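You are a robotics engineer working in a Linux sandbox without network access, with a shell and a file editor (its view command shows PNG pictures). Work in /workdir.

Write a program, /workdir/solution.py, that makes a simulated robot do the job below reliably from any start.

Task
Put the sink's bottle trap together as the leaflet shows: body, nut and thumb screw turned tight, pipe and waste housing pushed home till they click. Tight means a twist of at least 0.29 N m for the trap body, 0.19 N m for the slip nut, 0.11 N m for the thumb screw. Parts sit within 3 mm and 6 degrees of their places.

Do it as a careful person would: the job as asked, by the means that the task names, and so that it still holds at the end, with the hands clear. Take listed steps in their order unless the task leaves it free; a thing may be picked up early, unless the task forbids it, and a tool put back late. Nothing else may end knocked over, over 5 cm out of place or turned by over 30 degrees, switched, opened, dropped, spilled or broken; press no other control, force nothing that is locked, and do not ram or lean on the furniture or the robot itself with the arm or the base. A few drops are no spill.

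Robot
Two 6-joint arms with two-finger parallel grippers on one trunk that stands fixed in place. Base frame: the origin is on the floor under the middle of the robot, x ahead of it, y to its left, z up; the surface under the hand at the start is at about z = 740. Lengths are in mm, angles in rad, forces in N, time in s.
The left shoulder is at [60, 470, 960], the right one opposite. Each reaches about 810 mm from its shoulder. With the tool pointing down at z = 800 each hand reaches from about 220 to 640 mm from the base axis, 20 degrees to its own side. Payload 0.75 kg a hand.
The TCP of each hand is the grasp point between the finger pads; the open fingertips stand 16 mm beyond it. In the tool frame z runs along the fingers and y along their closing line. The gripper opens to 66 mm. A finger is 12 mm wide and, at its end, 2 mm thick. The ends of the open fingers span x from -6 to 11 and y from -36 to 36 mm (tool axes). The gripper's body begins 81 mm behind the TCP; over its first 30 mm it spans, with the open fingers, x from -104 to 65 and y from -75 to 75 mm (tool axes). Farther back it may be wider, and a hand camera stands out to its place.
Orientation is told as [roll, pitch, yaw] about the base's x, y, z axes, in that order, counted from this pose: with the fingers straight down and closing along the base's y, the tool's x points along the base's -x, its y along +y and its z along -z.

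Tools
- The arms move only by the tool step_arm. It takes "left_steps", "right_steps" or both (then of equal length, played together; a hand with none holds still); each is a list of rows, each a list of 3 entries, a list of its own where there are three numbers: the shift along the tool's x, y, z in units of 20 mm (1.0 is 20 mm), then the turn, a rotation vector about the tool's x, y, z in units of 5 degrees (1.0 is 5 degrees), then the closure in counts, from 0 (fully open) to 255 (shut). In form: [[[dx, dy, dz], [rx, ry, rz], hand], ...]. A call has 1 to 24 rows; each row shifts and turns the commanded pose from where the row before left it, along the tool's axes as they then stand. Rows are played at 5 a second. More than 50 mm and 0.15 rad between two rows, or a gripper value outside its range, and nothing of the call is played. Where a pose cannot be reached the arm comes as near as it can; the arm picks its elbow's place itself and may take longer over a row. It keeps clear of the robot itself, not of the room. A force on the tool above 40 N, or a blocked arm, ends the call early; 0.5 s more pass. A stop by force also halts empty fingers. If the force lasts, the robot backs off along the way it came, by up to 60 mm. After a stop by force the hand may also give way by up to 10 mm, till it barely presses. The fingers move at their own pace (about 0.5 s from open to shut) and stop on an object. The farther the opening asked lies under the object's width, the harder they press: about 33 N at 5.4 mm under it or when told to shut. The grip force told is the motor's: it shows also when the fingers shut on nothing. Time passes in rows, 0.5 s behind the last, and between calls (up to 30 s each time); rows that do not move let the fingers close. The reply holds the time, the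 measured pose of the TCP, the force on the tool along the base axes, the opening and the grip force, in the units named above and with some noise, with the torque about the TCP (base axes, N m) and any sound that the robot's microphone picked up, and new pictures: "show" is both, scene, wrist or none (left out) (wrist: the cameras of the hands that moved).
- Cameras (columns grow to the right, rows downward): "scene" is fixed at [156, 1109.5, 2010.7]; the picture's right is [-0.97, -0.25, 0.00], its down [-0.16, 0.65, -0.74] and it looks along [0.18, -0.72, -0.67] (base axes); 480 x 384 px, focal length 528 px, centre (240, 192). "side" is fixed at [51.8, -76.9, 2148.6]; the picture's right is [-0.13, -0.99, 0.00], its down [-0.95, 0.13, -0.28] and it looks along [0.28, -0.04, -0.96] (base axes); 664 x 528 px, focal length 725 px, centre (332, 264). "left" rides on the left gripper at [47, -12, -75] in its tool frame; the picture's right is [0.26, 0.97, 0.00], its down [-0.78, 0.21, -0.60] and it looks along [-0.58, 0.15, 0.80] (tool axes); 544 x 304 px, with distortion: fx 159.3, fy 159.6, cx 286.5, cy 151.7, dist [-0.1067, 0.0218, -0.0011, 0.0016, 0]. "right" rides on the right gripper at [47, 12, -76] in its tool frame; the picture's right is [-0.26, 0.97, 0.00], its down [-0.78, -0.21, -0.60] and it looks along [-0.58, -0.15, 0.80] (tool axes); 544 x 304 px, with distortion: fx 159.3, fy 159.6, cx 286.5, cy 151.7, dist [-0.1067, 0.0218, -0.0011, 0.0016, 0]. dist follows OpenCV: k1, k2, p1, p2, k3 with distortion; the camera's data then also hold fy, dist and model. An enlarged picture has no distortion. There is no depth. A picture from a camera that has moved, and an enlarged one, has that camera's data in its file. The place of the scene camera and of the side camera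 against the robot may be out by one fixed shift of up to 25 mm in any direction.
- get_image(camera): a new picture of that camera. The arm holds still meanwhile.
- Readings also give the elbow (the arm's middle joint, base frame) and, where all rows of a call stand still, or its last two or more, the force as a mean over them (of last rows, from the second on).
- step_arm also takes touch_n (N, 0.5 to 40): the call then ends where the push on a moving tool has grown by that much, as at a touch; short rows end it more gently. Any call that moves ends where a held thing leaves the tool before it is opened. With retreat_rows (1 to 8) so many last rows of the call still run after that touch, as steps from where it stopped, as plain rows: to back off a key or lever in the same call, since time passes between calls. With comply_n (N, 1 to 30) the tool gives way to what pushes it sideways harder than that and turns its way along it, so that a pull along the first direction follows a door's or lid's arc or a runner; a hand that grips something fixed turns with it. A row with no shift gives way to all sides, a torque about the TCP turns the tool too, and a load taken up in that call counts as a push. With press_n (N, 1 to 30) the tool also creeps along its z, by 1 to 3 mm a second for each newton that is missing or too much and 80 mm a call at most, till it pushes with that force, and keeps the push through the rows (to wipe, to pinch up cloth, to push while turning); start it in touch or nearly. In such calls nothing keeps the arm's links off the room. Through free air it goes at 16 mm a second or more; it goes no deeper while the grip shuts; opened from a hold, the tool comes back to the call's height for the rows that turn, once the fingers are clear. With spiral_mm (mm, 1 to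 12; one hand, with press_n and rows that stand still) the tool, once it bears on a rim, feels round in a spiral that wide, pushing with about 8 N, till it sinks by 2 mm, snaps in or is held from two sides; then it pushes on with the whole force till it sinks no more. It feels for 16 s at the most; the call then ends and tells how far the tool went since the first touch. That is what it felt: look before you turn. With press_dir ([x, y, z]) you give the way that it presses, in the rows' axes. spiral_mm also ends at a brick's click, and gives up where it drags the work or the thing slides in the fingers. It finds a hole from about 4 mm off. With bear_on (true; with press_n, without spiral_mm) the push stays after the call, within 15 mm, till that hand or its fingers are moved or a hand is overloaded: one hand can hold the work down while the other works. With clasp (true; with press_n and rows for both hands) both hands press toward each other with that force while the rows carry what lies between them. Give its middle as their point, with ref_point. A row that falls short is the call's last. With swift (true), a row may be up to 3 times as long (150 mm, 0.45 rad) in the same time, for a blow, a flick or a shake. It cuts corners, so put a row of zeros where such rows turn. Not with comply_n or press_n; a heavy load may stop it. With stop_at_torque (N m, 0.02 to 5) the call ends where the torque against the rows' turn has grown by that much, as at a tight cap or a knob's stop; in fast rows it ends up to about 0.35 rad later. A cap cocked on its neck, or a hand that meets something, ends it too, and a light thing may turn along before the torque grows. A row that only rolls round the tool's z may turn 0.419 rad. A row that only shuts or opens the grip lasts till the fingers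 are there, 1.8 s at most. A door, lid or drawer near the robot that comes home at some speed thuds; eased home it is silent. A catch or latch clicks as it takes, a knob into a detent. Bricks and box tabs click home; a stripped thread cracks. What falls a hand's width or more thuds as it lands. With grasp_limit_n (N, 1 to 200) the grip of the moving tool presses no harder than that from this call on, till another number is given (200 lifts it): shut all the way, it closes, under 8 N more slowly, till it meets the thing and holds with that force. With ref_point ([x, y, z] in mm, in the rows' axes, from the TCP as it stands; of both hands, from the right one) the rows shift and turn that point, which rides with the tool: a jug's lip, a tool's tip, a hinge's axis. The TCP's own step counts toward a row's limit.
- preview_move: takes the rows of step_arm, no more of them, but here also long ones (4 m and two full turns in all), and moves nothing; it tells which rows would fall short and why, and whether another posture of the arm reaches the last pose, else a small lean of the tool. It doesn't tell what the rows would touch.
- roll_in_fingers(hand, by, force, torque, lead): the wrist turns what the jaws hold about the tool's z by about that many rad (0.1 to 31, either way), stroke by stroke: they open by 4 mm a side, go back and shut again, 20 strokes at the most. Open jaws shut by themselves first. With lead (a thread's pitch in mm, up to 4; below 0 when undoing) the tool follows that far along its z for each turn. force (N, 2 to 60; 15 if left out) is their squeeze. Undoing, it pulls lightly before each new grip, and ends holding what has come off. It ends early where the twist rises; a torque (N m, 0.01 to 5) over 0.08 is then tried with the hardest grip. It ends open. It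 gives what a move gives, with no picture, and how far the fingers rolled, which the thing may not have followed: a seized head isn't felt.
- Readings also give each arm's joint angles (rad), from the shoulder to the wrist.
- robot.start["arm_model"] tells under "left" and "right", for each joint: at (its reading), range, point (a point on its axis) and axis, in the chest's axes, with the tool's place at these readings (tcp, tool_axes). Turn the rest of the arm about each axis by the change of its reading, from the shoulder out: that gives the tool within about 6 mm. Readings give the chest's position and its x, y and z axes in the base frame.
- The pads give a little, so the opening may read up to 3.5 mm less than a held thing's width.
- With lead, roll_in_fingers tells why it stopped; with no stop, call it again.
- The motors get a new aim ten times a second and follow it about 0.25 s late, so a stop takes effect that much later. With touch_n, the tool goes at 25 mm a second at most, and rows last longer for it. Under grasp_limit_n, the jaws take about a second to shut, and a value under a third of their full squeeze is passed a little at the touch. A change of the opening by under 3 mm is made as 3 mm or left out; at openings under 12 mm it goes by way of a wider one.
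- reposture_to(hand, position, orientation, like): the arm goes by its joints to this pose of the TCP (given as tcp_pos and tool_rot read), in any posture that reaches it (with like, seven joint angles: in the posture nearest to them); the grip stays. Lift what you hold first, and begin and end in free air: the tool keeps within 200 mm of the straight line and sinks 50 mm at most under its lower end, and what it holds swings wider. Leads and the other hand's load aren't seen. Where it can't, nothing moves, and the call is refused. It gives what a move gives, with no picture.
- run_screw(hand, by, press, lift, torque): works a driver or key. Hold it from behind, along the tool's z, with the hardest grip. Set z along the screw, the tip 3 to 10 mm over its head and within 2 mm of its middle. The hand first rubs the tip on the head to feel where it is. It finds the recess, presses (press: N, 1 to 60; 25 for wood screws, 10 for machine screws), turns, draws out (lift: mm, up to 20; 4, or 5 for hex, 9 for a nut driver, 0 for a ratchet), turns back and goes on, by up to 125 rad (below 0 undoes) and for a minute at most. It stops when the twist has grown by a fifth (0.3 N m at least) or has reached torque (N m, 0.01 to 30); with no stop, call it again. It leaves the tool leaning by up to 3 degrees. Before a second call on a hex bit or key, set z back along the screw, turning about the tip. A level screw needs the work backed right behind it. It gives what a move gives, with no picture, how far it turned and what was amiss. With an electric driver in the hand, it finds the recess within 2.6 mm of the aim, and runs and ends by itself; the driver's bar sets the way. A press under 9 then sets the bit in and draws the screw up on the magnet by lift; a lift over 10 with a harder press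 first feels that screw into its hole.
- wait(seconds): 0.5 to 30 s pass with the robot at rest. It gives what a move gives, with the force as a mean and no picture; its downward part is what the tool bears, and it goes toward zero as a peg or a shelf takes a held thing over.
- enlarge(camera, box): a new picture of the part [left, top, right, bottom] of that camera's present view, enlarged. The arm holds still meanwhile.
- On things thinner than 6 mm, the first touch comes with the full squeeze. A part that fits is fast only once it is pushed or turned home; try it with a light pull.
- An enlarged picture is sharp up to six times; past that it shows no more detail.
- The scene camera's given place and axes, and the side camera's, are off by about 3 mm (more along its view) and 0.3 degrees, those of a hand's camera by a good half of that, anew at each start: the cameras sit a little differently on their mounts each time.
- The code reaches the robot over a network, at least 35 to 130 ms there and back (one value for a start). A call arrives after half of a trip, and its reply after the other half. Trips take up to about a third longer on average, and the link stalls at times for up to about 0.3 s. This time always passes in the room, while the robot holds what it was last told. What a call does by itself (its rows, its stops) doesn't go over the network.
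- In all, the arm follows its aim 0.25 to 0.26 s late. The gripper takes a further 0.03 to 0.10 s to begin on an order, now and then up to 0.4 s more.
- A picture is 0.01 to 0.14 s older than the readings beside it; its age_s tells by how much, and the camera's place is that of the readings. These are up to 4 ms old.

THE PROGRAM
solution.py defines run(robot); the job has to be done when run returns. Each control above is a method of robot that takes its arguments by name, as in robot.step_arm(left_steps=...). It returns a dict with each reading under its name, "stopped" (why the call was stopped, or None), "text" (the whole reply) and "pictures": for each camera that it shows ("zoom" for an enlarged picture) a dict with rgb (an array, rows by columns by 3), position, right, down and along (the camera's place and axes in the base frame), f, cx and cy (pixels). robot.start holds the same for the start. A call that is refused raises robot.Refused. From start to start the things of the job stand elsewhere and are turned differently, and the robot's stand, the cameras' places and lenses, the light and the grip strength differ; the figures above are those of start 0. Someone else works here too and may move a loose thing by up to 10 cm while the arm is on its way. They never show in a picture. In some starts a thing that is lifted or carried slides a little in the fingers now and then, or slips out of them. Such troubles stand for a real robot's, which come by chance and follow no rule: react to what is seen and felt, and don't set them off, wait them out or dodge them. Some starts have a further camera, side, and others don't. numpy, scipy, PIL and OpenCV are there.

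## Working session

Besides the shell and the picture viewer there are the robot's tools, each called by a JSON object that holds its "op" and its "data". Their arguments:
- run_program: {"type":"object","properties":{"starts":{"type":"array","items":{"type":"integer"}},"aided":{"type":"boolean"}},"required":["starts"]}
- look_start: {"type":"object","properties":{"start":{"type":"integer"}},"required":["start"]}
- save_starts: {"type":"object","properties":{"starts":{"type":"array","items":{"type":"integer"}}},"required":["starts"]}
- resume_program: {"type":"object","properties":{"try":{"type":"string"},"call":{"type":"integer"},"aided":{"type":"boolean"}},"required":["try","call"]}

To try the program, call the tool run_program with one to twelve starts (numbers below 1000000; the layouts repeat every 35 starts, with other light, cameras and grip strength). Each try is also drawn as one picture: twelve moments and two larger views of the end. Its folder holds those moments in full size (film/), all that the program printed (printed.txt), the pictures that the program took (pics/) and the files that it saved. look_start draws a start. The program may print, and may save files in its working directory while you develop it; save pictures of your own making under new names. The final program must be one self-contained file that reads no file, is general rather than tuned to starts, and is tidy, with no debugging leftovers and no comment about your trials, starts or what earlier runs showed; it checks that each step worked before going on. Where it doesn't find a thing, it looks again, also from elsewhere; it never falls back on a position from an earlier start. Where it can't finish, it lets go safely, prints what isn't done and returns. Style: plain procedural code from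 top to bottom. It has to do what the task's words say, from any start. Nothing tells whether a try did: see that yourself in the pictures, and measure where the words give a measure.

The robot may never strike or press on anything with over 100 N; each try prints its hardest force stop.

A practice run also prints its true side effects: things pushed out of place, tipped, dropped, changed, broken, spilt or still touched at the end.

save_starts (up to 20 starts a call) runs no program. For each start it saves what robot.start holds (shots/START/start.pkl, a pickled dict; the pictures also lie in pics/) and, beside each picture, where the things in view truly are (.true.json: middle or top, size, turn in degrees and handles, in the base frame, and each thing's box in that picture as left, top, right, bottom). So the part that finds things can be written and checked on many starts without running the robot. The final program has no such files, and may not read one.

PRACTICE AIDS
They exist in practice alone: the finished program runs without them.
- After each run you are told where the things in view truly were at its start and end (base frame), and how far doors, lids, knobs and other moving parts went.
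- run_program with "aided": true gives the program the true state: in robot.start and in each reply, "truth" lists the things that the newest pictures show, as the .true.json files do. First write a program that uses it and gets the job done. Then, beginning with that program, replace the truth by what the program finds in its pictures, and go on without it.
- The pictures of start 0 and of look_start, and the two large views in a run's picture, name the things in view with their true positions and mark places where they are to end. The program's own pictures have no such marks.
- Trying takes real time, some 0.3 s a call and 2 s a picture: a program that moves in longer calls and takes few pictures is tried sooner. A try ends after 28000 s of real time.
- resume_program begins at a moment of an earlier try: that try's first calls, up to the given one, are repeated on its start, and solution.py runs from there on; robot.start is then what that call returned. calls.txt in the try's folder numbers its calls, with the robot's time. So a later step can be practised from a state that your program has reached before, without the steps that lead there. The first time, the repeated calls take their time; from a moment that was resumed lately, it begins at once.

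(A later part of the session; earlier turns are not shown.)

```bash
cd /workdir; cat src/4_motion.py src/6_handling.py
```

```text
# ---------------------------------------------------------------- moving

OPEN = 66.0
TRAVEL_FLOOR = BOARD_TOP + 43
STAND_EDGE = np.array([205, 833])  # x and z of the upper front edge of the robot's own stand
PARKED = {hand: np.array([.1 * SIDE[hand], -.45, 1.8, 0, 1.79, 0]) for hand in HANDS}
STIFFNESS = 2.1  # N for each mm that an arm's aim lies beyond what it touches

# The gripper behind its fingers, as balls in the tool frame: x, y, z, radius.
GRIPPER_BALLS = np.array(
    [(x, y, z, 15) for x in (-10, 12) for y in (-62, -31, 0, 31, 62) for z in (-94, -112)]
    + [(-84, 0, -104, 27), (-50, 0, -120, 22), (47, 0, -82, 18), (0, 0, -140, 34), (0, 0, -172, 34), (0, 0, -200, 38)],
    float)


class Trouble(Exception):
    """A step did not go as planned."""


def arm_balls(hand, joints, width):
    """Centres and radii of balls that stand for the fingers, the gripper and the forearm."""
    tool, _, places = chain(hand, joints + state.errors[ERROR_SLOT[hand]][:6])
    fingers = np.vstack(finger_points(width))
    centres = np.vstack([apply(tool, fingers), apply(tool, GRIPPER_BALLS[:, :3]), np.linspace(places[4], places[2], 7)[1:]])
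    return apply(foot_pose(hand), centres), np.r_[np.zeros(len(fingers)), GRIPPER_BALLS[:, 3], [42] * 6]


def held_by(hand):
    return next((thing for thing in state.things.values() if thing.hand == hand), None)


def distance_to(thing, points):
    """Distance from points to the drums that enclose the thing."""
    distances, local = [], apply(inv(pose_of(thing)), points)
    for to_piece, drums in thing.shape.drums:
        x, y, z = apply(to_piece, local).T[:, :, None]
        out = np.array([np.hypot(x, y) - drums[:, 0], np.maximum(z - drums[:, 2], drums[:, 1] - z)])
        distances.append(norm(np.maximum(out, 0), axis=0) + np.minimum(out.max(0), 0))
    return np.hstack(distances).min(1)


def clearance(hand, joints, width=None, spare=(), at_work=False):
    """The least room between an arm with its load and the board, the leaflet, the things and the robot.

    At work, the load is not counted and the fingers may come right down to the table."""
    centres, radii = arm_balls(hand, joints, state.width[hand] if width is None else width)
    load = held_by(hand)
    if load and not at_work:
        points = apply(tool_pose(hand, joints) @ own_pose(load), load.shape.hull)
        centres, radii = np.vstack([centres, points]), np.r_[radii, np.zeros(len(points))]
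    room = centres[:, 2] - (np.where(radii == 0, TABLE_TOP - 50, BOARD_TOP) if at_work else TRAVEL_FLOOR)
    beyond = centres[:, 0] - state.leaflet_x - .36 * (np.minimum(centres[:, 2], 1005) - TABLE_TOP)
    room = np.minimum(room, np.maximum.reduce([-beyond, centres[:, 2] - 1010, state.leaflet_y - centres[:, 1]]))
    room = np.minimum(room, norm(np.maximum(centres[:, ::2] - STAND_EDGE, 0), axis=1))
    for thing in state.things.values():
        if thing is not load and thing.name not in spare:
            if (norm(centres - middle_of(thing), axis=1) - radii).min() < thing.shape.size + 40:
                room = np.minimum(room, distance_to(thing, centres))
    if "arm" not in spare:
        others, sizes = arm_balls(OTHER[hand], state.joints[OTHER[hand]], state.width[OTHER[hand]])
        room = np.minimum(room, (norm(centres[:, None] - others, axis=2) - sizes).min(1) - 5)
    return min((room - radii).min(), 40)


def note(reply):
    """Keeps the readings of a reply; the tool's pose gives the joints their last digits."""
    for hand in HANDS:
        roll, pitch, yaw = reply[hand + "_tool_rot"]
        turn = rot(Z * yaw) @ rot(Y * pitch) @ rot(X * roll) @ pointing(0)
        joints = np.array(reply[hand + "_joint angles"])[[0, 1, 3, 4, 5, 6]]
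        joints[[0, 3, 5]] *= -SIDE[hand]
        state.joints[hand] = joints_near(hand, joints, frame(turn, reply[hand + "_tcp_pos"]), 1)
        state.width[hand] = reply[hand + "_gripper_width"]
    state.reply = reply


def play(hand, aims, **options):
    """Sends the arm's aim through these poses (as the motors read them). Tells whether it got through."""
    rows, closure = [], int(round(255 * (1 - state.opening[hand] / OPEN)))
    for aim in aims:
        start = state.aim[hand]
        twist = np.r_[aim[:3, 3] - start[:3, 3], rotvec(aim @ inv(start))]
        only_rolls = norm(twist[3:] @ start[:3, :2]) < 1e-9
        count = int(max(norm(twist[:3]) / 49, norm(twist[3:]) / (.41 if only_rolls else .147))) + 1
        for k in range(count):
            pose = twisted(start, twist * (k + 1) / count, start[:3, 3])
            step, state.aim[hand] = inv(state.aim[hand]) @ pose, pose
            rows.append([np.round(step[:3, 3] / 20, 6).tolist(), np.round(np.degrees(rotvec(step)) / 5, 6).tolist(), closure])
    for first in range(0, len(rows), 24):
        note(state.robot.step_arm(**{hand + "_steps": rows[first:first + 24]}, **options))
        if state.reply["stopped"] or "out of reach" in state.reply["text"]:
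            state.aim[hand] = read_pose(hand, state.joints[hand])
            return False
    if "press_n" in options:  # The arm has moved its own aim along the tool.
        depth = (inv(state.aim[hand]) @ read_pose(hand, state.joints[hand]))[2, 3] + options["press_n"] / STIFFNESS
        state.aim[hand] = state.aim[hand] @ shift(depth * Z)
    return True


def pause(hand, rows=1):
    play(hand, [state.aim[hand]] * rows)


def joint_path(hand, corners, stride):
    """Joint readings along straight legs in joint space, easing in and out, each step a legal row."""
    dense = np.vstack([corners[:1]] + [np.linspace(a, b, 13)[1:] for a, b in zip(corners, corners[1:])])
    poses = [read_pose(hand, joints) for joints in dense]
    steps = [max(norm(a[:3, 3] - b[:3, 3]) / stride, norm(rotvec(inv(a) @ b)) / .125, np.abs(turn).max() / .2, 1e-6)
             for a, b, turn in zip(poses, poses[1:], np.diff(dense, axis=0))]
    gone = np.r_[0, np.cumsum(steps)]
    count = int(gone[-1] + 2.2)
    pace = np.minimum(1, .45 * np.minimum(np.arange(count) + 1, count - np.arange(count)))
    stops = np.cumsum(pace) / pace.sum() * gone[-1]
    return np.array([np.interp(stops, gone, column) for column in dense.T]).T


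def raised(hand, joints, lift):
    """Joints with the tool this much higher, drawn in toward the shoulder if the reach asks for it."""
    pose = tool_pose(hand, joints)
    for back in (0, .3, .7, 1.2):
        higher = joints_for(hand, shift(lift * (Z - back * heading(joints[0]))) @ pose)
        if higher is not None and np.abs(higher - joints).max() < 1:
            return higher
    return joints - [0, lift / 500, 0, 0, 0, 0]


def find_path(hand, goal, spare=()):
    start = state.joints[hand]
    ends = [(tool_pose(hand, joints)[:3, 3], clearance(hand, joints, spare=spare)) for joints in (start, goal)]
    routes = [[start, raised(hand, start, a), raised(hand, goal, b), goal]
              for a, b in ((0, 0), (40, 0), (0, 40), (40, 40), (110, 30), (30, 110), (110, 110), (230, 40), (40, 230),
                           (230, 230))]
    routes += [[start, raised(hand, start, lift), PARKED[hand], raised(hand, goal, lift), goal] for lift in (60, 200)]
    for route in map(np.array, routes):
        if min(start[4], goal[4]) < 0:  # The wrist passes through its straight pose only in the arm's own plane.
            route[1:-1, [3, 5]] = 0
        for joints in joint_path(hand, route, 15):
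            place = tool_pose(hand, joints)[:3, 3]
            needed = min([22] + [room - 3 + .2 * norm(place - end) for end, room in ends])
            if clearance(hand, joints, spare=spare) < needed:
                break
        else:
            return joint_path(hand, route, 20 if held_by(hand) else 36)
    return None


def movable(hand):
    """What can be moved out of this hand's way: the other arm, unless it has hold of something."""
    return ["arm"] if state.grip[OTHER[hand]] is None else []


def travel(hand, goal):
    """Takes an arm to these joints through free air, moving the other one aside if it is in the way."""
    crowded = clearance(hand, goal) < min(20, clearance(hand, goal, spare=movable(hand)))
    path = None if crowded else find_path(hand, goal)
    if path is None and movable(hand) and goal is not PARKED[hand]:
        park(OTHER[hand])
        path = find_path(hand, goal)
    if path is None:
        raise Trouble(f"the {hand} arm has no free way")
    aims = [read_pose(hand, joints) for joints in path]
    if not play(hand, [read_pose(hand, state.joints[hand])] + aims + aims[-1:]):
        raise Trouble(f"the {hand} arm was stopped: {state.reply['stopped']}")


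def park(hand):
    if np.abs(state.joints[hand] - PARKED[hand]).max() > .2:
        travel(hand, PARKED[hand])


def slide(hand, vector, stride=8.0, **options):
    """Shifts the arm's aim along a straight line without turning it."""
    count = int(norm(vector) / stride) + 1
    return play(hand, [shift(vector * (k + 1) / count) @ state.aim[hand] for k in range(count)], **options)


def start_up(robot):
    state.robot, state.joints, state.width = robot, {}, {}
    note(robot.start)
    state.lens = robot.start["pictures"]
    state.aim = {hand: read_pose(hand, state.joints[hand]) for hand in HANDS}
    state.mount = {hand: inv(state.aim[hand]) @ picture_pose(state.lens[hand]) for hand in HANDS}
    state.opening, state.grip = dict.fromkeys(HANDS, OPEN), dict.fromkeys(HANDS)
    state.errors, state.errors_cov = np.zeros(36), np.diag(ERROR_SPREAD ** 2)
    state.things, state.sighted, state.wood = {}, [], {}
    state.shapes, state.holds, state.on_pegs = dict(SHAPES), dict(HOLDS), set(RINGS)
    state.leaflet_x, state.leaflet_y = 570, -1000


# ---------------------------------------------------------------- steering

HOVER = 65.0


def push_on(hand, way=-Z):
    return -np.dot(state.reply[hand + "_force"], way)


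def approach_way(tool):
    """As near straight down as the fingers can go without moving along their closing line."""
    return unit(tool[2, 1] * tool[:3, 1] - Z)


def come_over(hand, goal, height=HOVER):
    """Brings the tool over a pose and some way down, which takes up the joints' slack, and sets it straight."""
    way = approach_way(goal)
    joints = joints_for(hand, shift(-height * way) @ goal)
    if joints is None:
        raise Trouble(f"the {hand} arm cannot reach its place")
    travel(hand, joints)
    slide(hand, 22 * way)
    straighten(hand, goal)


def straighten(hand, goal):
    for _ in range(2):
        tool, way = tool_pose(hand), approach_way(goal)
        miss, turn = goal[:3, 3] - tool[:3, 3], rotvec(goal @ inv(tool))
        aside = miss - (miss @ way) * way
        if norm(turn) > .009 or norm(aside) > 3:
            aim = state.aim[hand]
            play(hand, [twisted(aim, np.r_[aside + 3 * way, turn] * part, aim[:3, 3]) for part in (.4, .7, 1)])


def steer(hand, tip, target, way=-Z, bear=5, narrow=12):
    """Brings a point of the tool to a target in short steps. Tells whether it got there before something
    pushed back by `bear` N.

    The elbow follows small corrections only the way it is already sliding. For one the other way it is swung
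    through its slack and back, which is left out on the last `narrow` mm."""
    wrist = apply(tool_pose(hand), -LINKS[5]) + target - apply(tool_pose(hand), tip) - 12 * way
    flow = np.sign((wrist - SHOULDER[hand]) @ way)
    pushes, swings = [], 0
    for _ in range(70):
        miss = target - apply(tool_pose(hand), tip)
        if miss @ way < .6:
            return True
        _, axes, places = chain(hand, state.joints[hand])
        downstream = flow * unit(np.cross(way, axes[1]))
        ahead = miss @ downstream
        across = miss - (miss @ way) * way - ahead * downstream
        if miss @ way > narrow and (swings == 0 or ahead < -.7 and swings < 5):
            swing = flow * .022 * np.cross(axes[2], places[4] - places[2])
            correction = (ahead - 1) * downstream + .8 * across
            moves = [swing, swing + correction, swing + correction, swing / 2 + correction + way / 2, correction + way]
            swings += 1
        else:
            step = np.clip(.35 * miss @ way, min(2, miss @ way), 8)
            moves = [step * way + np.clip(.6 * (ahead - .5), 0, .35 * step) * downstream + .7 * across]
        pushes.append(push_on(hand, way))
        if not play(hand, [shift(move) @ state.aim[hand] for move in moves]) or push_on(hand, way) > np.clip(np.median(pushes), 2, 5) + bear:
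            return False
    return False


def creep(hand, tip, target, stride=4.0):
    """Shifts the aim, a little at a time, till a point of the tool has come as far as the target."""
    way = unit(target - apply(tool_pose(hand), tip))
    for _ in range(20):
        miss = target - apply(tool_pose(hand), tip)
        step = .8 * (miss - (miss @ way) * way) + np.clip(miss @ way, 1, stride) * way
        if miss @ way < .6 or not slide(hand, step, 20):
            return


def press(hand, force, rows=8):
    """Pushes along the tool with this force, then eases off."""
    play(hand, [state.aim[hand]] * rows, press_n=force)
    play(hand, [state.aim[hand]] * 4, press_n=1)


def roll(hand, end, pace, lead=0.0, **options):
    """Rolls the wrist to this angle, by `pace` a row, advancing by `lead` a turn."""
    turn = end - read_joints(hand, state.aim[hand])[5]
    turns = np.linspace(0, turn, int(abs(turn) / pace) + 2)[1:]
    return play(hand, [state.aim[hand] @ frame(rot(Z * part), Z * lead * part / (2 * PI)) for part in turns], **options)


def wind(hand, turns):
    """Turns the joints' aims by these small angles."""
    joints = state.joints[hand]
    play(hand, [twisted(state.aim[hand], jacobian(hand, joints) @ turns, read_pose(hand, joints)[:3, 3])])


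def take_weight(hand, way=Z):
    """Winds the joints through their slack till the shoulder starts to lift. A plain lift would swing the tool."""
    start = state.joints[hand]
    rates = np.linalg.solve(jacobian(hand, start), np.r_[way, 0, 0, 0])
    turns = np.clip(2000 * rates, -1, 1) * [0, 0, .011, 0, .004, 0]
    for _ in range(12):
        turns[1] = -np.clip(.003 * (push_on(hand) + 3), .005, .02)
        wind(hand, turns)
        turns *= 0
        if state.joints[hand][1] < start[1] - .0015:
            return


def back_off(hand, distance=HOVER, narrow=14):
    """Draws the tool back the way it came, with care over the first `narrow` mm."""
    tip, way = apply(tool_pose(hand), FINGERTIPS), -approach_way(tool_pose(hand))
    take_weight(hand, way)
    creep(hand, FINGERTIPS, tip + narrow * way, 5)
    slide(hand, (distance - narrow) * way, 12)


# ---------------------------------------------------------------- grips

FINGERTIPS = np.array([1, -.7, 16.3])
# Where a part is held: piece, height on its axis, width there, how far the fingertips reach past that,
# and for a grip on a ring's wall that wall's radius.
HOLDS = {"bowl": [(0, 38.5, 48.6, 4, 0), (0, 28.5, 58, 8, 0)],
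         "seal": [(0, 0, 3.5, 1.2, 26.75), (0, 0, 3.5, 1.2, -26.75), (0, 1.5, 57, 6, 0)],
         "body": [(0, 71, 46.2, 7, 0), (0, 8, 57, 9, 0), (1, 44, 32.2, 7, 0)],
         "washer": [(0, 4.5, 4.1, 1.3, 18.45), (0, 4.5, 4.1, 1.3, -18.45), (0, 4, 41, 1, 0)],
         "nut": [(0, 10, 55, 8, 0)],
         "pipe": [(0, 78.5, 32, 6, 0), (0, 45, 32, 9, 0), (0, 20, 32, 9, 0)],
         "housing": [(0, 31.5, 57, 9, 0)],
         "gasket": [(0, 0, 6.5, 1.2, 25.25), (0, 0, 6.5, 1.2, -25.25), (0, 2, 57, 6, 0)],
         "strainer": [(0, 10.3, 58, 4, 0)],
         "screw": [(0, 31, 24, 7, 0)]}


def grips(name, pitches):
    """Ways to hold a part, the fingers pitched by these angles from its axis."""
    thing, found = state.things[name], []
    pose = pose_of(thing)
    for rank, (piece, height, width, bite, wall) in enumerate(state.holds[name]):
        place = thing.shape.pieces[piece][1] @ shift(Z * height)
        up, pad = (pose @ place)[2], FINGERTIPS - bite * Z
        for spin, pitch in itertools.product(np.arctan2(up[1], up[0]) + np.arange(24) * PI / 12, pitches):
            grip = place @ frame(pointing(spin, pitch)) @ shift(wall * Y)
            if wall:  # A leaning ring is taken at its high side, the fingers leaning half as much.
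                if (pose @ grip)[2, 3] - up[3] < abs(wall) * norm(up[:2]) - 1.2:
                    continue
                grip = grip @ frame(rot(X * (pose @ grip)[2, 1] / 2))
            grip = grip @ shift(-pad)
            tool = pose @ grip
            tilt, slant = angle(tool[:3, 2], -Z), abs(tool[2, 1])
            if tilt < 1.1 and slant < .51:
                found.append(Record(pose=grip, pad=pad, width=width, opening=min(OPEN, width + (10 if wall else 18)),
                                    bite=bite, wall=wall, cost=.3 * rank + tilt ** 2 + 2 * slant + .4 * pitch ** 2))
    return found


def strain(hand, tool):
    """How awkward a pose is for an arm: stretched, with a straight wrist or with its roll near the end."""
    joints = joints_for(hand, tool)
    if joints is None or joints[4] < .45 or joints[2] < .5 or abs(joints[5]) > 2.9:
        return np.inf
    return 1.5 * max(0, 1.15 - joints[2]) + .1 / joints[4] + .03 * joints[5] ** 2


def room_for(hand, tool, opening, *names):
    """How easily the tool can come down to this pose at a part: a cost, infinite if it cannot."""
    path = [shift(-height * approach_way(tool)) @ tool for height in (0, HOVER / 2, HOVER + 5)]
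    if max(strain(hand, pose) for pose in path) == np.inf:
        return np.inf
    spare = [*names, names[0] + " peg", *movable(hand)]
    room = min(clearance(hand, joints_for(hand, pose), opening, spare, True) for pose in path)
    return 2 / room + strain(hand, tool) if room > 2.5 else np.inf


def on_peg(name):
    pose = pose_of(state.things[name])
    return name in RINGS and angle(pose[:3, 2], Z) < .15 and 5 < pose[2, 3] - BOARD_TOP < 16


def ground_under(points):
    on_board = (np.abs(apply(inv(state.board), points)[:, :2]) < BOARD_HALF + 4).all(1)
    return np.where(on_board, BOARD_TOP, TABLE_TOP)


def usable_grips(hand, name, pitches):
    """The grips that this hand can take on the part as it lies, the easiest first."""
    thing, usable = state.things[name], []
    for grip in grips(name, pitches):
        tool = pose_of(thing) @ grip.pose
        # A peg fills its ring, and has ribs along the board's diagonals.
        if on_peg(name) and np.abs(tool[:3, 1] @ state.board[:3, :2]).max() < .96:
            continue
        if name in RINGS and on_peg(name) == bool(grip.wall) or strain(hand, tool) == np.inf:
            continue
        fingers = apply(tool, np.vstack(finger_points(grip.width + 2) + finger_points(grip.opening)))
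        lift = max(0, (ground_under(fingers) - fingers[:, 2]).max() + (-1.5 if grip.wall else 1.5))
        if lift < 1.5 + grip.bite / 3 and (grip.wall or distance_to(thing, fingers + lift * Z).min() > 0):
            grip.pose, grip.pad = grip.pose @ shift(lift * tool[2, :3]), grip.pad - lift * tool[2, :3]
            grip.cost += room_for(hand, pose_of(thing) @ grip.pose, grip.opening, name)
            usable.append(grip)
    return sorted((grip for grip in usable if grip.cost < np.inf), key=lambda grip: grip.cost)


def set_fingers(hand, opening, force=200):
    state.opening[hand] = opening
    play(hand, [state.aim[hand]] * 3, grasp_limit_n=force)


class Lost(Trouble):
    """A part is not where it was believed to be."""

    def __init__(self, name):
        super().__init__(f"the {name} is not where it was")
        self.name = name


def check(hand, name, spread, guesses=()):
    """Looks at a thing from where the hand is, and raises Lost if it is not within spread of its place."""
    if not any(sight(picture_with(hand, [name], margin), name, spread, guesses) for margin in (10, 25)):
        raise Lost(name)


def check_held(hand, name, spread):
    """The same for a thing in the fingers, except for a ring that they have squashed out of shape."""
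    if name not in RINGS or state.width[hand] > state.grip[hand].width - 7:
        check(hand, name, spread)


def grasp(hand, name, grip):
    """Brings the fingers round a part, with two looks on the way, and shuts them gently."""
    state.opening[hand] = grip.opening
    come_over(hand, pose_of(state.things[name]) @ grip.pose)
    for short in (22, 0):
        check(hand, name, NUDGED)
        goal = pose_of(state.things[name]) @ grip.pose
        steer(hand, grip.pad, apply(goal, grip.pad) - short * approach_way(goal), approach_way(goal), 2.5 if grip.wall and not short else 5)
    if norm(apply(goal, grip.pad) - apply(tool_pose(hand), grip.pad)) > 5:
        back_off(hand)
        raise Trouble(f"the fingers did not get round the {name}")
    if not grip.wall:
        set_fingers(hand, grip.width - 7, 3)
    state.grip[hand] = grip


def attach(name, hand, spread):
    """From now on the thing is believed to move with this hand, or with none."""
    pose = pose_of(state.things[name])
    state.things[name] = new_thing(name, inv(tool_pose(hand)) @ pose if hand else pose, spread, hand)


def pick(hand, name, grip):
    grasp(hand, name, grip)
    set_fingers(hand, max(grip.width - 12, 0))
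    spread = PINCHED if grip.wall else SLID
    attach(name, hand, spread)
    state.on_pegs.discard(name)
    back_off(hand)
    check_held(hand, name, spread)


def unseat(hand, name, grip):
    """Sets a rubber ring half off its peg, where its wall can be reached. Held from outside it would squash."""
    grasp(hand, name, grip)
    tool, seat = tool_pose(hand), pose_of(state.things[name])
    way = unit(np.cross(tool[:3, 1], Z))
    way *= np.sign(way @ (SHOULDER[hand] - tool[:3, 3]))
    set_fingers(hand, grip.width - 7.5, 9)
    take_weight(hand)
    creep(hand, FINGERTIPS, apply(tool, FINGERTIPS) + 2 * Z)
    play(hand, [shift(lift * Z + aside * way) @ state.aim[hand] for lift, aside in ((5, 2), (8, 8), (9, 15))])
    set_fingers(hand, OPEN)
    state.grip[hand] = None
    back_off(hand)
    state.on_pegs.discard(name)
    state.things[name] = new_thing(name, shift(4 * way) @ seat, NUDGED)
    check(hand, name, [5, 5, 2, .08, .08, .1], askew(shift(-2 * Z) @ seat, .3, 8))


def let_go(hand):
    while held_by(hand):
        attach(held_by(hand).name, None, [2, 2, 2, .04, .04, .05])
    if push_on(hand) > 5:
        play(hand, [state.aim[hand]] * 3, press_n=1)
    set_fingers(hand, state.grip[hand].opening)
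    state.grip[hand] = None


def put_down(hand, name, pose):
    come_over(hand, pose @ inv(own_pose(state.things[name])))
    check_held(hand, name, SLID)
    held = own_pose(state.things[name])
    goal = pose @ inv(held)
    straighten(hand, goal)
    steer(hand, held[:3, 3], pose[:3, 3] - Z, bear=3)
    let_go(hand)
    back_off(hand)
    state.things[name] = new_thing(name, pose, [3, 3, 1, .03, .03, .1])
    check(hand, name, NUDGED)


def free_spots(name, cost):
    """Places on the board with room for this part and the fingers round it: (pose, cost), the cheapest first."""
    grid = [(x, y, 0) for x in np.arange(-130, 131, 10) for y in np.arange(-330, 331, 15)]
    spots = apply(state.board, grid)
    room = np.min([distance_to(thing, spots + Z * height) for thing in state.things.values() if thing.name != name
                   for height in (12, 30)], 0) - state.shapes[name].size
    costs = [cost(spot) + .02 * max(0, 25 - gap) if gap > 6 else np.inf for spot, gap in zip(spots, room)]
    chosen = []
    for index in np.argsort(costs):
        if costs[index] < np.inf and len(chosen) < 14 and all(norm(spots[index] - spots[other]) > 45 for other in chosen):
            chosen.append(index)
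    return [(shift(spots[index]), costs[index]) for index in chosen]


def plan_move(hand, name, pitches, goals):
    """The cheapest way for a hand to take a part to one of these (pose, cost), turned about the vertical as suits it."""
    kinds = {(grip.width, *np.round(grip.pose[2, :3], 1)): grip for grip in usable_grips(hand, name, pitches)[::-1]}
    options = []
    for grip, (goal, cost), yaw in itertools.product(kinds.values(), goals, np.arange(12) * PI / 6):
        pose = twisted(goal, np.r_[0, 0, 0, Z * yaw], apply(goal, state.shapes[name].middle))
        tool = pose @ grip.pose
        cost += grip.cost + strain(hand, tool) + .6 * angle(tool[:3, 2], -Z) ** 2
        if cost < np.inf and abs(tool[2, 1]) < .51:
            options.append(Record(hand=hand, grip=grip, pose=pose, cost=cost))
    return next((option for option in sorted(options, key=lambda option: option.cost)
                 if room_for(hand, option.pose @ option.grip.pose, option.grip.opening, name) < np.inf), None)


def move_part(name, pitches, goals):
    """Takes a part to one of these (pose, cost) with the hand that suits. Tells whether there is a way."""
    plans = [plan for plan in (plan_move(hand, name, pitches, goals) for hand in HANDS) if plan]
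    if plans:
        plan = min(plans, key=lambda plan: plan.cost)
        pick(plan.hand, name, plan.grip)
        put_down(plan.hand, name, plan.pose)
    return bool(plans)
```

```bash
cd /workdir; cat src/7_steps.py; cat dev/dbg.py dev/x.py x.sh o.sh dev/off.py
```

```text
# ---------------------------------------------------------------- putting the trap together

WORKER, HELPER = "right", "left"
AXIAL = [0.0]
SLANTED = np.radians([0, 15, -15, 30, -30, 45, -45, 55, -55, 65, -65])
ANY_WAY = np.radians(range(-165, 181, 15))
WRIST_END = 2.85
SIDE_PAD = FINGERTIPS - 9 * Z


def stack_pose():
    """The upright pose of the bowl with all that is on it so far."""
    pose = pose_of(state.things["bowl"])
    return frame(rot(np.cross(pose[:3, 2], Z)) @ pose[:3, :3], pose[:3, 3])


def stand_on_board(spread):
    """Starts a new belief that the stack stands level on the board, about where it was last believed."""
    pose = stack_pose()
    state.things["bowl"] = new_thing("bowl", shift((BOARD_TOP - pose[2, 3]) * Z) @ pose, [spread, spread, .7, .008, .008, .1])


def spot_cost(name, spot):
    """How ill a spot suits for leaving a part there for the worker."""
    near_stack = max(0, 125 - norm((spot - stack_pose()[:3, 3])[:2]))
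    awkward = max(0, reach(WORKER, spot) - 490, 330 - reach(WORKER, spot))
    return (awkward / 70) ** 2 + near_stack / 50 + norm(spot - middle_of(state.things[name])) / 1000


def fetch(name):
    """Gets a part to where the worker can take it along its axis, and takes it."""
    for _ in range(6):
        place = middle_of(state.things[name])
        grips = usable_grips(WORKER, name, AXIAL) if reach(WORKER, place) < 565 else []
        if name in ("seal", "gasket") and on_peg(name):
            hand = nearer_hand(place)
            unseat(hand, name, usable_grips(hand, name, SLANTED)[0])
        elif grips:
            return pick(WORKER, name, grips[0])
        elif not move_part(name, SLANTED, free_spots(name, lambda spot: spot_cost(name, spot))):
            break
    raise Trouble(f"the {name} cannot be taken")


def bring_over(name, wrist=0.0):
    """Holds the part over the stack, on its axis, with the wrist's roll near this value."""
    top = state.shapes["bowl"].height
    held = own_pose(state.things[name])
    options = []
    for yaw in np.arange(24) * PI / 12:
        place = stack_pose() @ frame(rot(Z * yaw), Z * (top - 8))
        cost = room_for(WORKER, place @ inv(held), state.grip[WORKER].opening, "bowl")
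        if cost < np.inf:
            options.append((cost + abs(joints_for(WORKER, place @ inv(held))[5] - wrist), place))
    if not options:
        raise Trouble(f"the {name} cannot be brought over the trap")
    place = min(options, key=lambda option: option[0])[1]
    come_over(WORKER, place @ inv(held))
    view = picture_with(WORKER, [name, "bowl"])
    place = shift(-stack_pose()[:3, 3]) @ place
    for thing, spread in ((name, SLID), ("bowl", NUDGED)):
        sight(view, thing, spread)
    straighten(WORKER, shift(stack_pose()[:3, 3]) @ place @ inv(own_pose(state.things[name])))


def lower(name, height, bear=4):
    """Steers the held part's foot down the stack's axis toward this height. Gives the height it got to."""
    foot = own_pose(state.things[name])[:3, 3]
    stack = pose_of(state.things["bowl"])
    steer(WORKER, foot, apply(stack, Z * height), bear=bear)
    return apply(inv(stack) @ tool_pose(WORKER), foot)[2]


def seat_of(name, height):
    """Looks at a part left on the stack, from above and from the side: its pose in the bowl's frame."""
    stand_on_board(2)
    for side in (False, True):
        if side:
            face(WORKER, middle_of(state.things[name]), (1.0, 1.05, 0), 190)
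        view = picture_with(WORKER, [name, "bowl"])
        sight(view, "bowl", NUDGED)
        seat = stack_pose() @ shift(Z * height)
        guesses = [seat] + askew(seat @ shift(4 * Z), .18, 1) if name in RINGS and not side else []
        if not sight(view, name, [3, 3, 3, .06, .06, .2], guesses):
            raise Lost(name)
    return inv(stack_pose()) @ pose_of(state.things[name])


def reach_over(name, point, yaw, opening):
    """Brings the empty fingertips, closing across this yaw, to a point told from the foot of the stack."""
    tools = [frame(pointing(turn), stack_pose()[:3, 3] + point) @ shift(-FINGERTIPS) for turn in (yaw, yaw + PI)]
    state.opening[WORKER] = opening
    come_over(WORKER, min(tools, key=lambda tool: room_for(WORKER, tool, opening, name, "bowl")))
    check(WORKER, "bowl", NUDGED)
    steer(WORKER, FINGERTIPS, stack_pose()[:3, 3] + point)


def coax(name, seat):
    """Draws a part that rides on the rim of its recess toward its low side, with the back of a finger."""
    lean = pose_of(state.things[name])[:3, 2]
    yaw = np.arctan2(lean[1], lean[0])
    reach_over(name, 4 * heading(yaw) + seat[2, 3] * Z, yaw + PI / 2, 13)
    set_fingers(WORKER, 24)
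    set_fingers(WORKER, 13)
    back_off(WORKER)
    state.opening[WORKER] = OPEN
    pause(WORKER)


def press_down(name, seat, opening):
    """Presses a part home with both fingertips: on its high side, unless that is still up at the rim."""
    lean = pose_of(state.things[name])[:3, 2]
    yaw = np.arctan2(lean[1], lean[0]) + (0 if angle(lean, Z) > .15 else PI / 2)
    reach_over(name, Z * (seat[2, 3] + state.shapes[name].height + 1), yaw, opening)
    press(WORKER, 25, 5)
    set_fingers(WORKER, OPEN)
    back_off(WORKER)


def add_to_stack(name, seat):
    upright = frame(rot(Z * np.arctan2(seat[1, 0], seat[0, 0])), Z * seat[2, 3])
    pieces = [(profile, upright @ pose) for profile, pose in state.things.pop(name).shape.pieces]
    state.shapes["bowl"] = make_shape(state.shapes["bowl"].pieces + pieces)
    stand_on_board(1)


def side_grip(heights, lift=0.0):
    """The helper's easiest level grip round the stack at one of these heights, were the stack lifted by so much."""
    stack, options = state.things["bowl"], []
    spare = ["bowl", "arm"] + [thing.name for thing in state.things.values() if thing.hand]
    for height, turn, tilt in itertools.product(heights, np.radians(range(-60, 31, 10)), (1.3, 1.42)[lift > 0:]):
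        point = apply(pose_of(stack), Z * height)
        tool = frame(pointing(bearing(HELPER, point) + turn, tilt), point) @ shift(-SIDE_PAD)
        way_in = [tool @ shift(-back * Z) for back in (0, 15, 30, 55, 80)]
        path = [joints_for(HELPER, shift(lift * Z) @ pose) for pose in way_in]
        if all(joints is not None and joints[2] > .6 for joints in path):
            gap = min(distance_to(stack, apply(pose, np.vstack(finger_points(OPEN)))).min() for pose in way_in)
            room = min(clearance(HELPER, joints, OPEN, spare, True) for joints in path)
            if gap > 4 and room > 6:
                options.append(Record(tool=shift(lift * Z) @ tool, height=height, lift=lift, opening=OPEN,
                                      cost=.3 * abs(path[0][3]) + 5 / room + 3 / gap + height / 200))
    return min(options, key=lambda grip: grip.cost, default=None)


def steady(grip):
    """The helper takes hold of the stack, so that it cannot turn."""
    way, state.opening[HELPER] = grip.tool[:3, 2], OPEN
    travel(HELPER, joints_for(HELPER, shift(25 * Z - 100 * way) @ grip.tool))
    slide(HELPER, 25 * way - 20 * Z)
    for short in (50, 0):
        check(HELPER, "bowl", SLID if grip.lift else NUDGED)
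        creep(HELPER, SIDE_PAD, apply(pose_of(state.things["bowl"]), Z * grip.height) - short * way, 8)
    set_fingers(HELPER, 20, 3)
    set_fingers(HELPER, 20)
    state.grip[HELPER] = grip
    attach("bowl", None, [2, 2, 2, .02, .02, .05])


def stand_back():
    if state.grip[HELPER]:
        way = tool_pose(HELPER)[:3, 2]
        set_fingers(HELPER, OPEN)
        state.grip[HELPER] = None
        slide(HELPER, -70 * way)
        slide(HELPER, 25 * Z - 30 * way)


def regrip(name, wrist):
    """Opens the worker's fingers round a part on its thread, rolls the wrist to this angle and grips again."""
    grip = state.grip[WORKER]
    let_go(WORKER)
    roll(WORKER, wrist, .4)
    state.drag = abs(twist_on(WORKER))
    check(WORKER, name, [3, 3, 3, .05, .05, .2])
    steer(WORKER, grip.pad, apply(pose_of(state.things[name]) @ grip.pose, grip.pad))
    set_fingers(WORKER, grip.width - 7, 3)
    set_fingers(WORKER, grip.width - 12)
    state.grip[WORKER] = grip
    attach(name, WORKER, SLID)


def twist_on(hand):
    return state.reply[hand + "_moment"][2]


def stroke(lead, torque):
    """Turns the held part as far as the wrist goes. Tells whether it came tight."""
    if roll(WORKER, WRIST_END - .2, .07, lead, stop_at_torque=.1):
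        return False
    for end in state.joints[WORKER][5] + .03 * np.arange(1, 10):
        roll(WORKER, min(end, 3), .07)
        if twist_on(WORKER) > torque + state.drag + .08:
            return True
    return False


def screw_on(name, seat, lead, torque, holds):
    grip = next(filter(None, (side_grip(holds, lift) for lift in (range(40, 121, 10) if name == "body" else [0]))), None)
    if grip is None:
        raise Trouble("the other hand cannot get at the trap")
    home = stack_pose()
    if not grip.lift:
        steady(grip)
    bring_over(name, -2.6)
    lower(name, seat)
    roll(WORKER, WRIST_END, .14, press_n=8)
    play(WORKER, [state.aim[WORKER]] * 4, press_n=1)
    if grip.lift:
        attach("bowl", WORKER, SLID)
        back_off(WORKER, grip.lift + 2)
        steady(grip)
    for _ in range(12):
        regrip(name, -WRIST_END)
        if stroke(lead, torque):
            break
    else:
        raise Trouble(f"the {name} does not come tight")
    if grip.lift:
        set_back(name, apply(home, Z * seat), grip.tool[:3, 2])
    let_go(WORKER)
    back_off(WORKER)
    stand_back()


def set_back(name, place, way):
    """Takes the stack from the helper and stands it on the board, its outlet pointing this way."""
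    outlet = pose_of(state.things[name])[:3, 0]
    turn = np.arctan2(np.cross(way, outlet)[2], way @ outlet)
    regrip(name, -turn / 2)
    attach("bowl", WORKER, SLID)
    stand_back()
    roll(WORKER, turn / 2, .14)
    steer(WORKER, own_pose(state.things[name])[:3, 3], place - 3 * Z, bear=3)


# ======== dev only
import pickle, time, os, traceback
np.set_printoptions(linewidth=200, suppress=True, precision=2)
TRUE_NAMES={'trap bowl':'bowl','bowl seal':'seal','pipe washer':'washer','waste gasket':'gasket','slip nut':'nut','inlet pipe':'pipe','waste housing':'housing','waste strainer':'strainer','thumb screw':'screw','trap body':'body','trap board':'board','trap leaflet':'leaflet'}
VIEWS=[]; LOG=[]; TRUTH={}; CALLS=[0]; NOISY=[-9]
def say(*a):
    with open('o.txt','a') as f: print(*a,file=f)
class Spy:
    def __init__(s,robot): s.r=robot; s.start=robot.start; s.Refused=robot.Refused; s.eat(robot.start)
    def eat(s,r):
        for t in r.get('truth') or []: TRUTH[TRUE_NAMES.get(t['name'],t['name'])]=t
    def __getattr__(s,n):
        def f(**k):
            CALLS[0]+=1
            r=getattr(s.r,n)(**k); s.eat(r)
            if n not in('enlarge','get_image'):
                x=[l for l in r['text'].split('\n') if not l.startswith(('right_','chest','left_','time','truth')) and 'joints allow' not in l]
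                if x or r['stopped']:
                    if CALLS[0]>NOISY[0]+2 or r['stopped'] or 'heard' in r['text']: say('   !!',CALLS[0],*[l.replace('; the commanded pose is now the measured one','').replace(', approached as far as the arm can','') for l in x or [r['stopped']]])
                    NOISY[0]=CALLS[0]
                h=k.get('hand') or ('left' if 'left_steps' in k else 'right')
                note(r);q=state.joints[h];c=read_joints(h,state.aim[h]);p=tool_pose(h)[:3,3];F=np.array(r[h+'_force']);b=bearing(h,p)
                LOG.append(dict(call=CALLS[0],hand=h,q=q,aim=state.aim[h],F=F,M=r[h+'_moment'],n=len(k.get(h+'_steps',[])),rows=k.get(h+'_steps'),stopped=r['stopped'],t=r['time']))
                with open('moves.txt','a') as g: print(CALLS[0],n[:4] if n!='step_arm' else '',h[0],len(k.get(h+'_steps',[])),f'r{reach(h,p):.1f} t{b*550:.1f} z{p[2]:.1f} F {F@heading(b):.0f} {F@heading(b+PI/2):.0f} {F[2]:.1f} Mz',r[h+'_moment'][2],'w',r[h+'_gripper_width'],r[h+'_grip_force'],f'q6 {q[5]:.2f} lag',*((q-c)*1e3).round().astype(int) if c is not None else '',*[f'{a}={b}' for a,b in k.items() if 'steps' not in a],x or '',file=g)
            return r
        return f
def _peek(r,h):
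    q=np.array(r[h+'_joint angles'])[[0,1,3,4,5,6]];q[[0,3,5]]*=-SIDE[h];return q
_snapshot=snapshot
def snapshot(hand,box):
    v=_snapshot(hand,box); v.truth=dict(TRUTH); v.call=CALLS[0]; v.tag=''; VIEWS.append(v); return v
def dump():
    pickle.dump(LOG,open('log.pkl','wb'))
    pickle.dump(dict(views=[{k:x for k,x in vars(v).items() if k!='maps'} for v in VIEWS],mount=state.mount,errors=state.errors,wood=state.wood,cov=state.errors_cov),open('views.pkl','wb'))
def outside(P,rad,cam=None):
    cam=cam or ('side' if 'side' in state.lens else 'scene');c=state.lens[cam];d=apply(inv(picture_pose(c)),P)
    u=c['f']*d[:2]/d[2]+[c['cx'],c['cy']];r=c['f']*rad/d[2]
    return state.robot.enlarge(camera=cam,box=[int(max(x,0)) for x in np.r_[u-r,u+r]])
def tr(n):
    t=TRUTH[n];return f"{n} {t['centre']} yaw {t['yaw']} tilt {t['tilt']} z {t['foot_top_z']}"
_edge_maps=edge_maps;_kept=[]
def edge_maps(view,scale):
    if not any(v is view for v in _kept):
        _kept.append(view)
        if len(_kept)>2: _kept.pop(0).maps={}
    return _edge_maps(view,scale)
def _dots(view,shape,pose):
    try: view.__dict__.setdefault('dots',[]).append(project(view,clear_outline(view,shape,pose,1.5,())[0]))
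    except Exception: pass
def desc(n):
    t=state.things[n];P=pose_of(t);s=f"{n} at {P[:3,3].round(1)} tilt {np.degrees(angle(P[:3,2],Z)):.1f}"
    if t.hand: O=own_pose(t);s+=f" in hand {O[:3,3].round(1)} axis {(O[:3,2]*57.3).round(1)}"
    return s
_match=match;LAST=[]
def match(view,thing,others=()):
    s=_match(view,thing,others);LAST.append(s);del LAST[:-30];return s
_sight=sight
def sight(view,name,spread=None,guesses=()):
    del LAST[:];old=state.things[name];ok=_sight(view,name,spread,guesses);LAST[1:]=sorted(LAST[1:],key=lambda s:s.support)[-1:];view.tag+=' '+name+('' if ok else '?');t=state.things[name]
    _dots(view,t.shape,t.sightings[-1].pose if ok else LAST[-1].pose)
    say(f"#{view.call} {view.hand[0]} sight {'ok' if ok else 'FAIL'}{' new' if t is not old else ''}",' '.join(f's{s.support:.2f} h{s.share:.2f} x{s.surprise:.0f}' for s in LAST),desc(name));return ok
_identify=identify
def identify(hand,place,names,*a):
    before=set(state.things);ok=_identify(hand,place,names,*a);say(f'#{CALLS[0]} identify',place.round(),set(state.things)-before or 'NOTHING');return ok
def checkpoint(tag):
    say(f'== checkpoint {tag} call {CALLS[0]} t {state.reply["time"]}')
    pickle.dump(({k:v for k,v in vars(state).items() if k not in('robot',)},CALLS[0],TRUTH),open(f'cp_{tag}.pkl','wb'))
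def restore(robot):
    """Loads the checkpoint whose readings match this start, if any."""
    import glob
    if robot.start['time']==0: start_up(Spy(robot));return False
    for f in sorted(glob.glob('/workdir/runs/*/cp_*.pkl'),reverse=True):
        o=open(os.path.dirname(f)+'/o.txt').read();tag=os.path.basename(f)[3:-4]
        t=[float(l.split()[-1]) for l in o.split('\n') if l.startswith(f'== checkpoint {tag} ')]
        if not t or abs(t[-1]-robot.start['time'])>40: continue
        d,c,T=pickle.load(open(f,'rb'))
        if all(norm(np.subtract(d['reply'][h+'_tcp_pos'],robot.start[h+'_tcp_pos']))<.9 for h in HANDS):
            vars(state).update(d);CALLS[0]=c;TRUTH.update(T);state.robot=Spy(robot);note(robot.start);say('restored',f);upgrade();return True
    raise RuntimeError('no checkpoint %s %s'%(robot.start['time'],robot.start['left_tcp_pos']))
_steer=steer
def steer(hand,tip,target,*a,**k):
    c=CALLS[0];ok=_steer(hand,tip,target,*a,**k);m=apply(tool_pose(hand),tip)-target;q=state.joints[hand][0]
    say(f'#{CALLS[0]} {hand[0]} steer {CALLS[0]-c} steps {"ok" if ok else "HIT"} rad {m@heading(q):.1f} tan {m@heading(q+PI/2):.1f} z {m[2]:.1f} F {state.reply[hand+"_force"]} reach {reach(hand,target):.0f}');return ok
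_pick=pick
def pick(hand,name,grip):
    T=pose_of(state.things[name])@grip.pose;say(f'#{CALLS[0]} PICK {name} {hand} w {grip.width} wall {grip.wall} tilt {np.degrees(angle(T[:3,2],-Z)):.0f} slant {T[2,1]:.2f} cost {grip.cost:.2f}')
    _pick(hand,name,grip);say('   width',state.width[hand],state.reply[hand+'_grip_force'])
def photo(hand,P,rad,tag):
    v=picture_of(hand,P,rad);v.tag=tag;return v
def turn_no(first):
    import glob
    return len([d for d in glob.glob('/workdir/runs/*/film.png') if int(d.split('/')[3][:3])>=first])
def inhand(hand,name,tag,z0=10):
    v=photo(hand,apply(tool_pose(hand),Z*z0),42,tag);best=None
    for z in (z0-4,z0,z0+4):
        for p in (-.5,-.25,0,.25,.5):
            s=_match(v,new_thing(name,frame(rot(Y*(PI+p)),[1,0,z])@shift(-SHAPES[name].middle),[2,1,3,.05,.12,.05],hand))
            if best is None or s.support>best.support: best=s
    O=camera_mount(hand)@best.pose;return f's{best.support:.2f} mid {apply(O,SHAPES[name].middle).round(1)} ax {(O[:2,2]*57.3).round()}'
def S(seat): return f'seat {seat[:3,3].round(1)} tilt {np.degrees(angle(seat[:3,2],Z)):.1f} bowl {stack_pose()[:3,3].round(1)}'
def upgrade():
    state.holds=dict(HOLDS)
    if not isinstance(getattr(state,'grip',None),dict): g=getattr(state,'grip',None);state.grip={h:g if held_by(h) else None for h in HANDS}
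_back_off=back_off
def back_off(hand,*a,**k):
    c=len(LOG);p=apply(tool_pose(hand),FINGERTIPS);w=approach_way(tool_pose(hand));_back_off(hand,*a,**k);q=state.joints[hand][0]
    D=np.array([apply(tool_pose(hand,l['q']),FINGERTIPS)-p for l in LOG[c:]]);D-=np.outer(D@w,w)
    if np.abs(D[:-1]).max()>2: say(f'#{CALLS[0]} back_off rad',(D@heading(q)).round(1),'tan',np.abs(D[:-1]@heading(q+PI/2)).max().round(1))
def cp(tag): pause('right');checkpoint(tag)
_stroke=stroke
def stroke(*a):
    c=len(LOG);ok=_stroke(*a);say(f'#{CALLS[0]} stroke',ok,f'drag {state.drag}',' '.join(f"{l['q'][5]:.2f}:{l['M'][2]:.2f}" for l in LOG[c:]),'w',state.width['right']);return ok
def run(robot):
    try:
        restore(robot)
        name='nut';g=side_grip((48,54,60,66));say(g.height,g.tool[:3,2],g.cost)
        screw_on(name,98,3,.19,(48,54,60,66))
        seat=seat_of(name,98);say(S(seat));add_to_stack(name,seat);cp('nut')
        name='pipe';fetch(name);bring_over(name);cp('pipeheld')
    except Exception: say(traceback.format_exc()[-700:]);print('EXC')
    finally: dump()
#!/bin/bash
# x.sh: body of an experiment on stdin
cd /workdir; { echo "def run(robot):"; echo "    try:"; echo "        restore(robot)"; sed 's/^/        /'; echo "    except Exception: say(traceback.format_exc()[-700:]);print('EXC')"; echo "    finally: dump()"; } > dev/x.py; ./build.sh dev/x.py
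#!/bin/bash
# o.sh [regex cols scale raw] : newest run's log (+ montage)
cd /workdir; R=$(ls -d runs/* | tail -1); date +%H:%M; echo $R; grep -v -e restored -e '^    *[~^]' $R/o.txt | cut -c1-${W:-160}
if [ -n "$1" ]; then python tmp/sv.py $R "$@"; fi
import glob,sys,os
for f in sorted(glob.glob('/workdir/src/[1-9]*.py'))+['/workdir/dev/dbg.py']: exec(compile(open(f).read(),f,'exec'))
def load(run):
    D=pickle.load(open(f'/workdir/runs/{run}/views.pkl','rb'));V=[Record(maps={},**v) for v in D['views']]
    state.mount=D['mount'];state.errors, state.errors_cov = np.zeros(36), np.diag(ERROR_SPREAD ** 2);state.things, state.sighted = {}, []
    state.joints=V[0].joints; state.saved=D; state.shapes=dict(SHAPES); state.on_pegs=set(RINGS)
    return V
def drawn(v,shape,pose,z=1.5):
    im=cv2.resize(v.rgb,None,fx=z,fy=z,interpolation=cv2.INTER_CUBIC);P=clear_outline(v,shape,pose,1.5,())[0];uv=(project(v,P)+.5)*z-.5
    for u in uv: cv2.circle(im,tuple(np.round(u*16).astype(int).tolist()),10,(0,255,0),-1,cv2.LINE_AA,4)
    lo=np.maximum(uv.min(0)-12,0).astype(int);hi=(uv.max(0)+12).astype(int)
    return im[lo[1]:hi[1],lo[0]:hi[0]]
def sheet(ims,cols,sc=1):
    from PIL import Image
    sys.path.insert(0,'/workdir/tmp');from mont import mont
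    if os.path.exists('/workdir/tmp/m1.png'): os.remove('/workdir/tmp/m1.png')
    mont([Image.fromarray(np.ascontiguousarray(i)) for i in ims],'/workdir/tmp/m1.png',cols,sc)
def say(*a): print(*a)
def loadcp(run,tag):
    d,c,T=pickle.load(open(glob.glob(f'/workdir/runs/{run}*/cp_{tag}.pkl')[0],'rb'));vars(state).update(d);upgrade()
```

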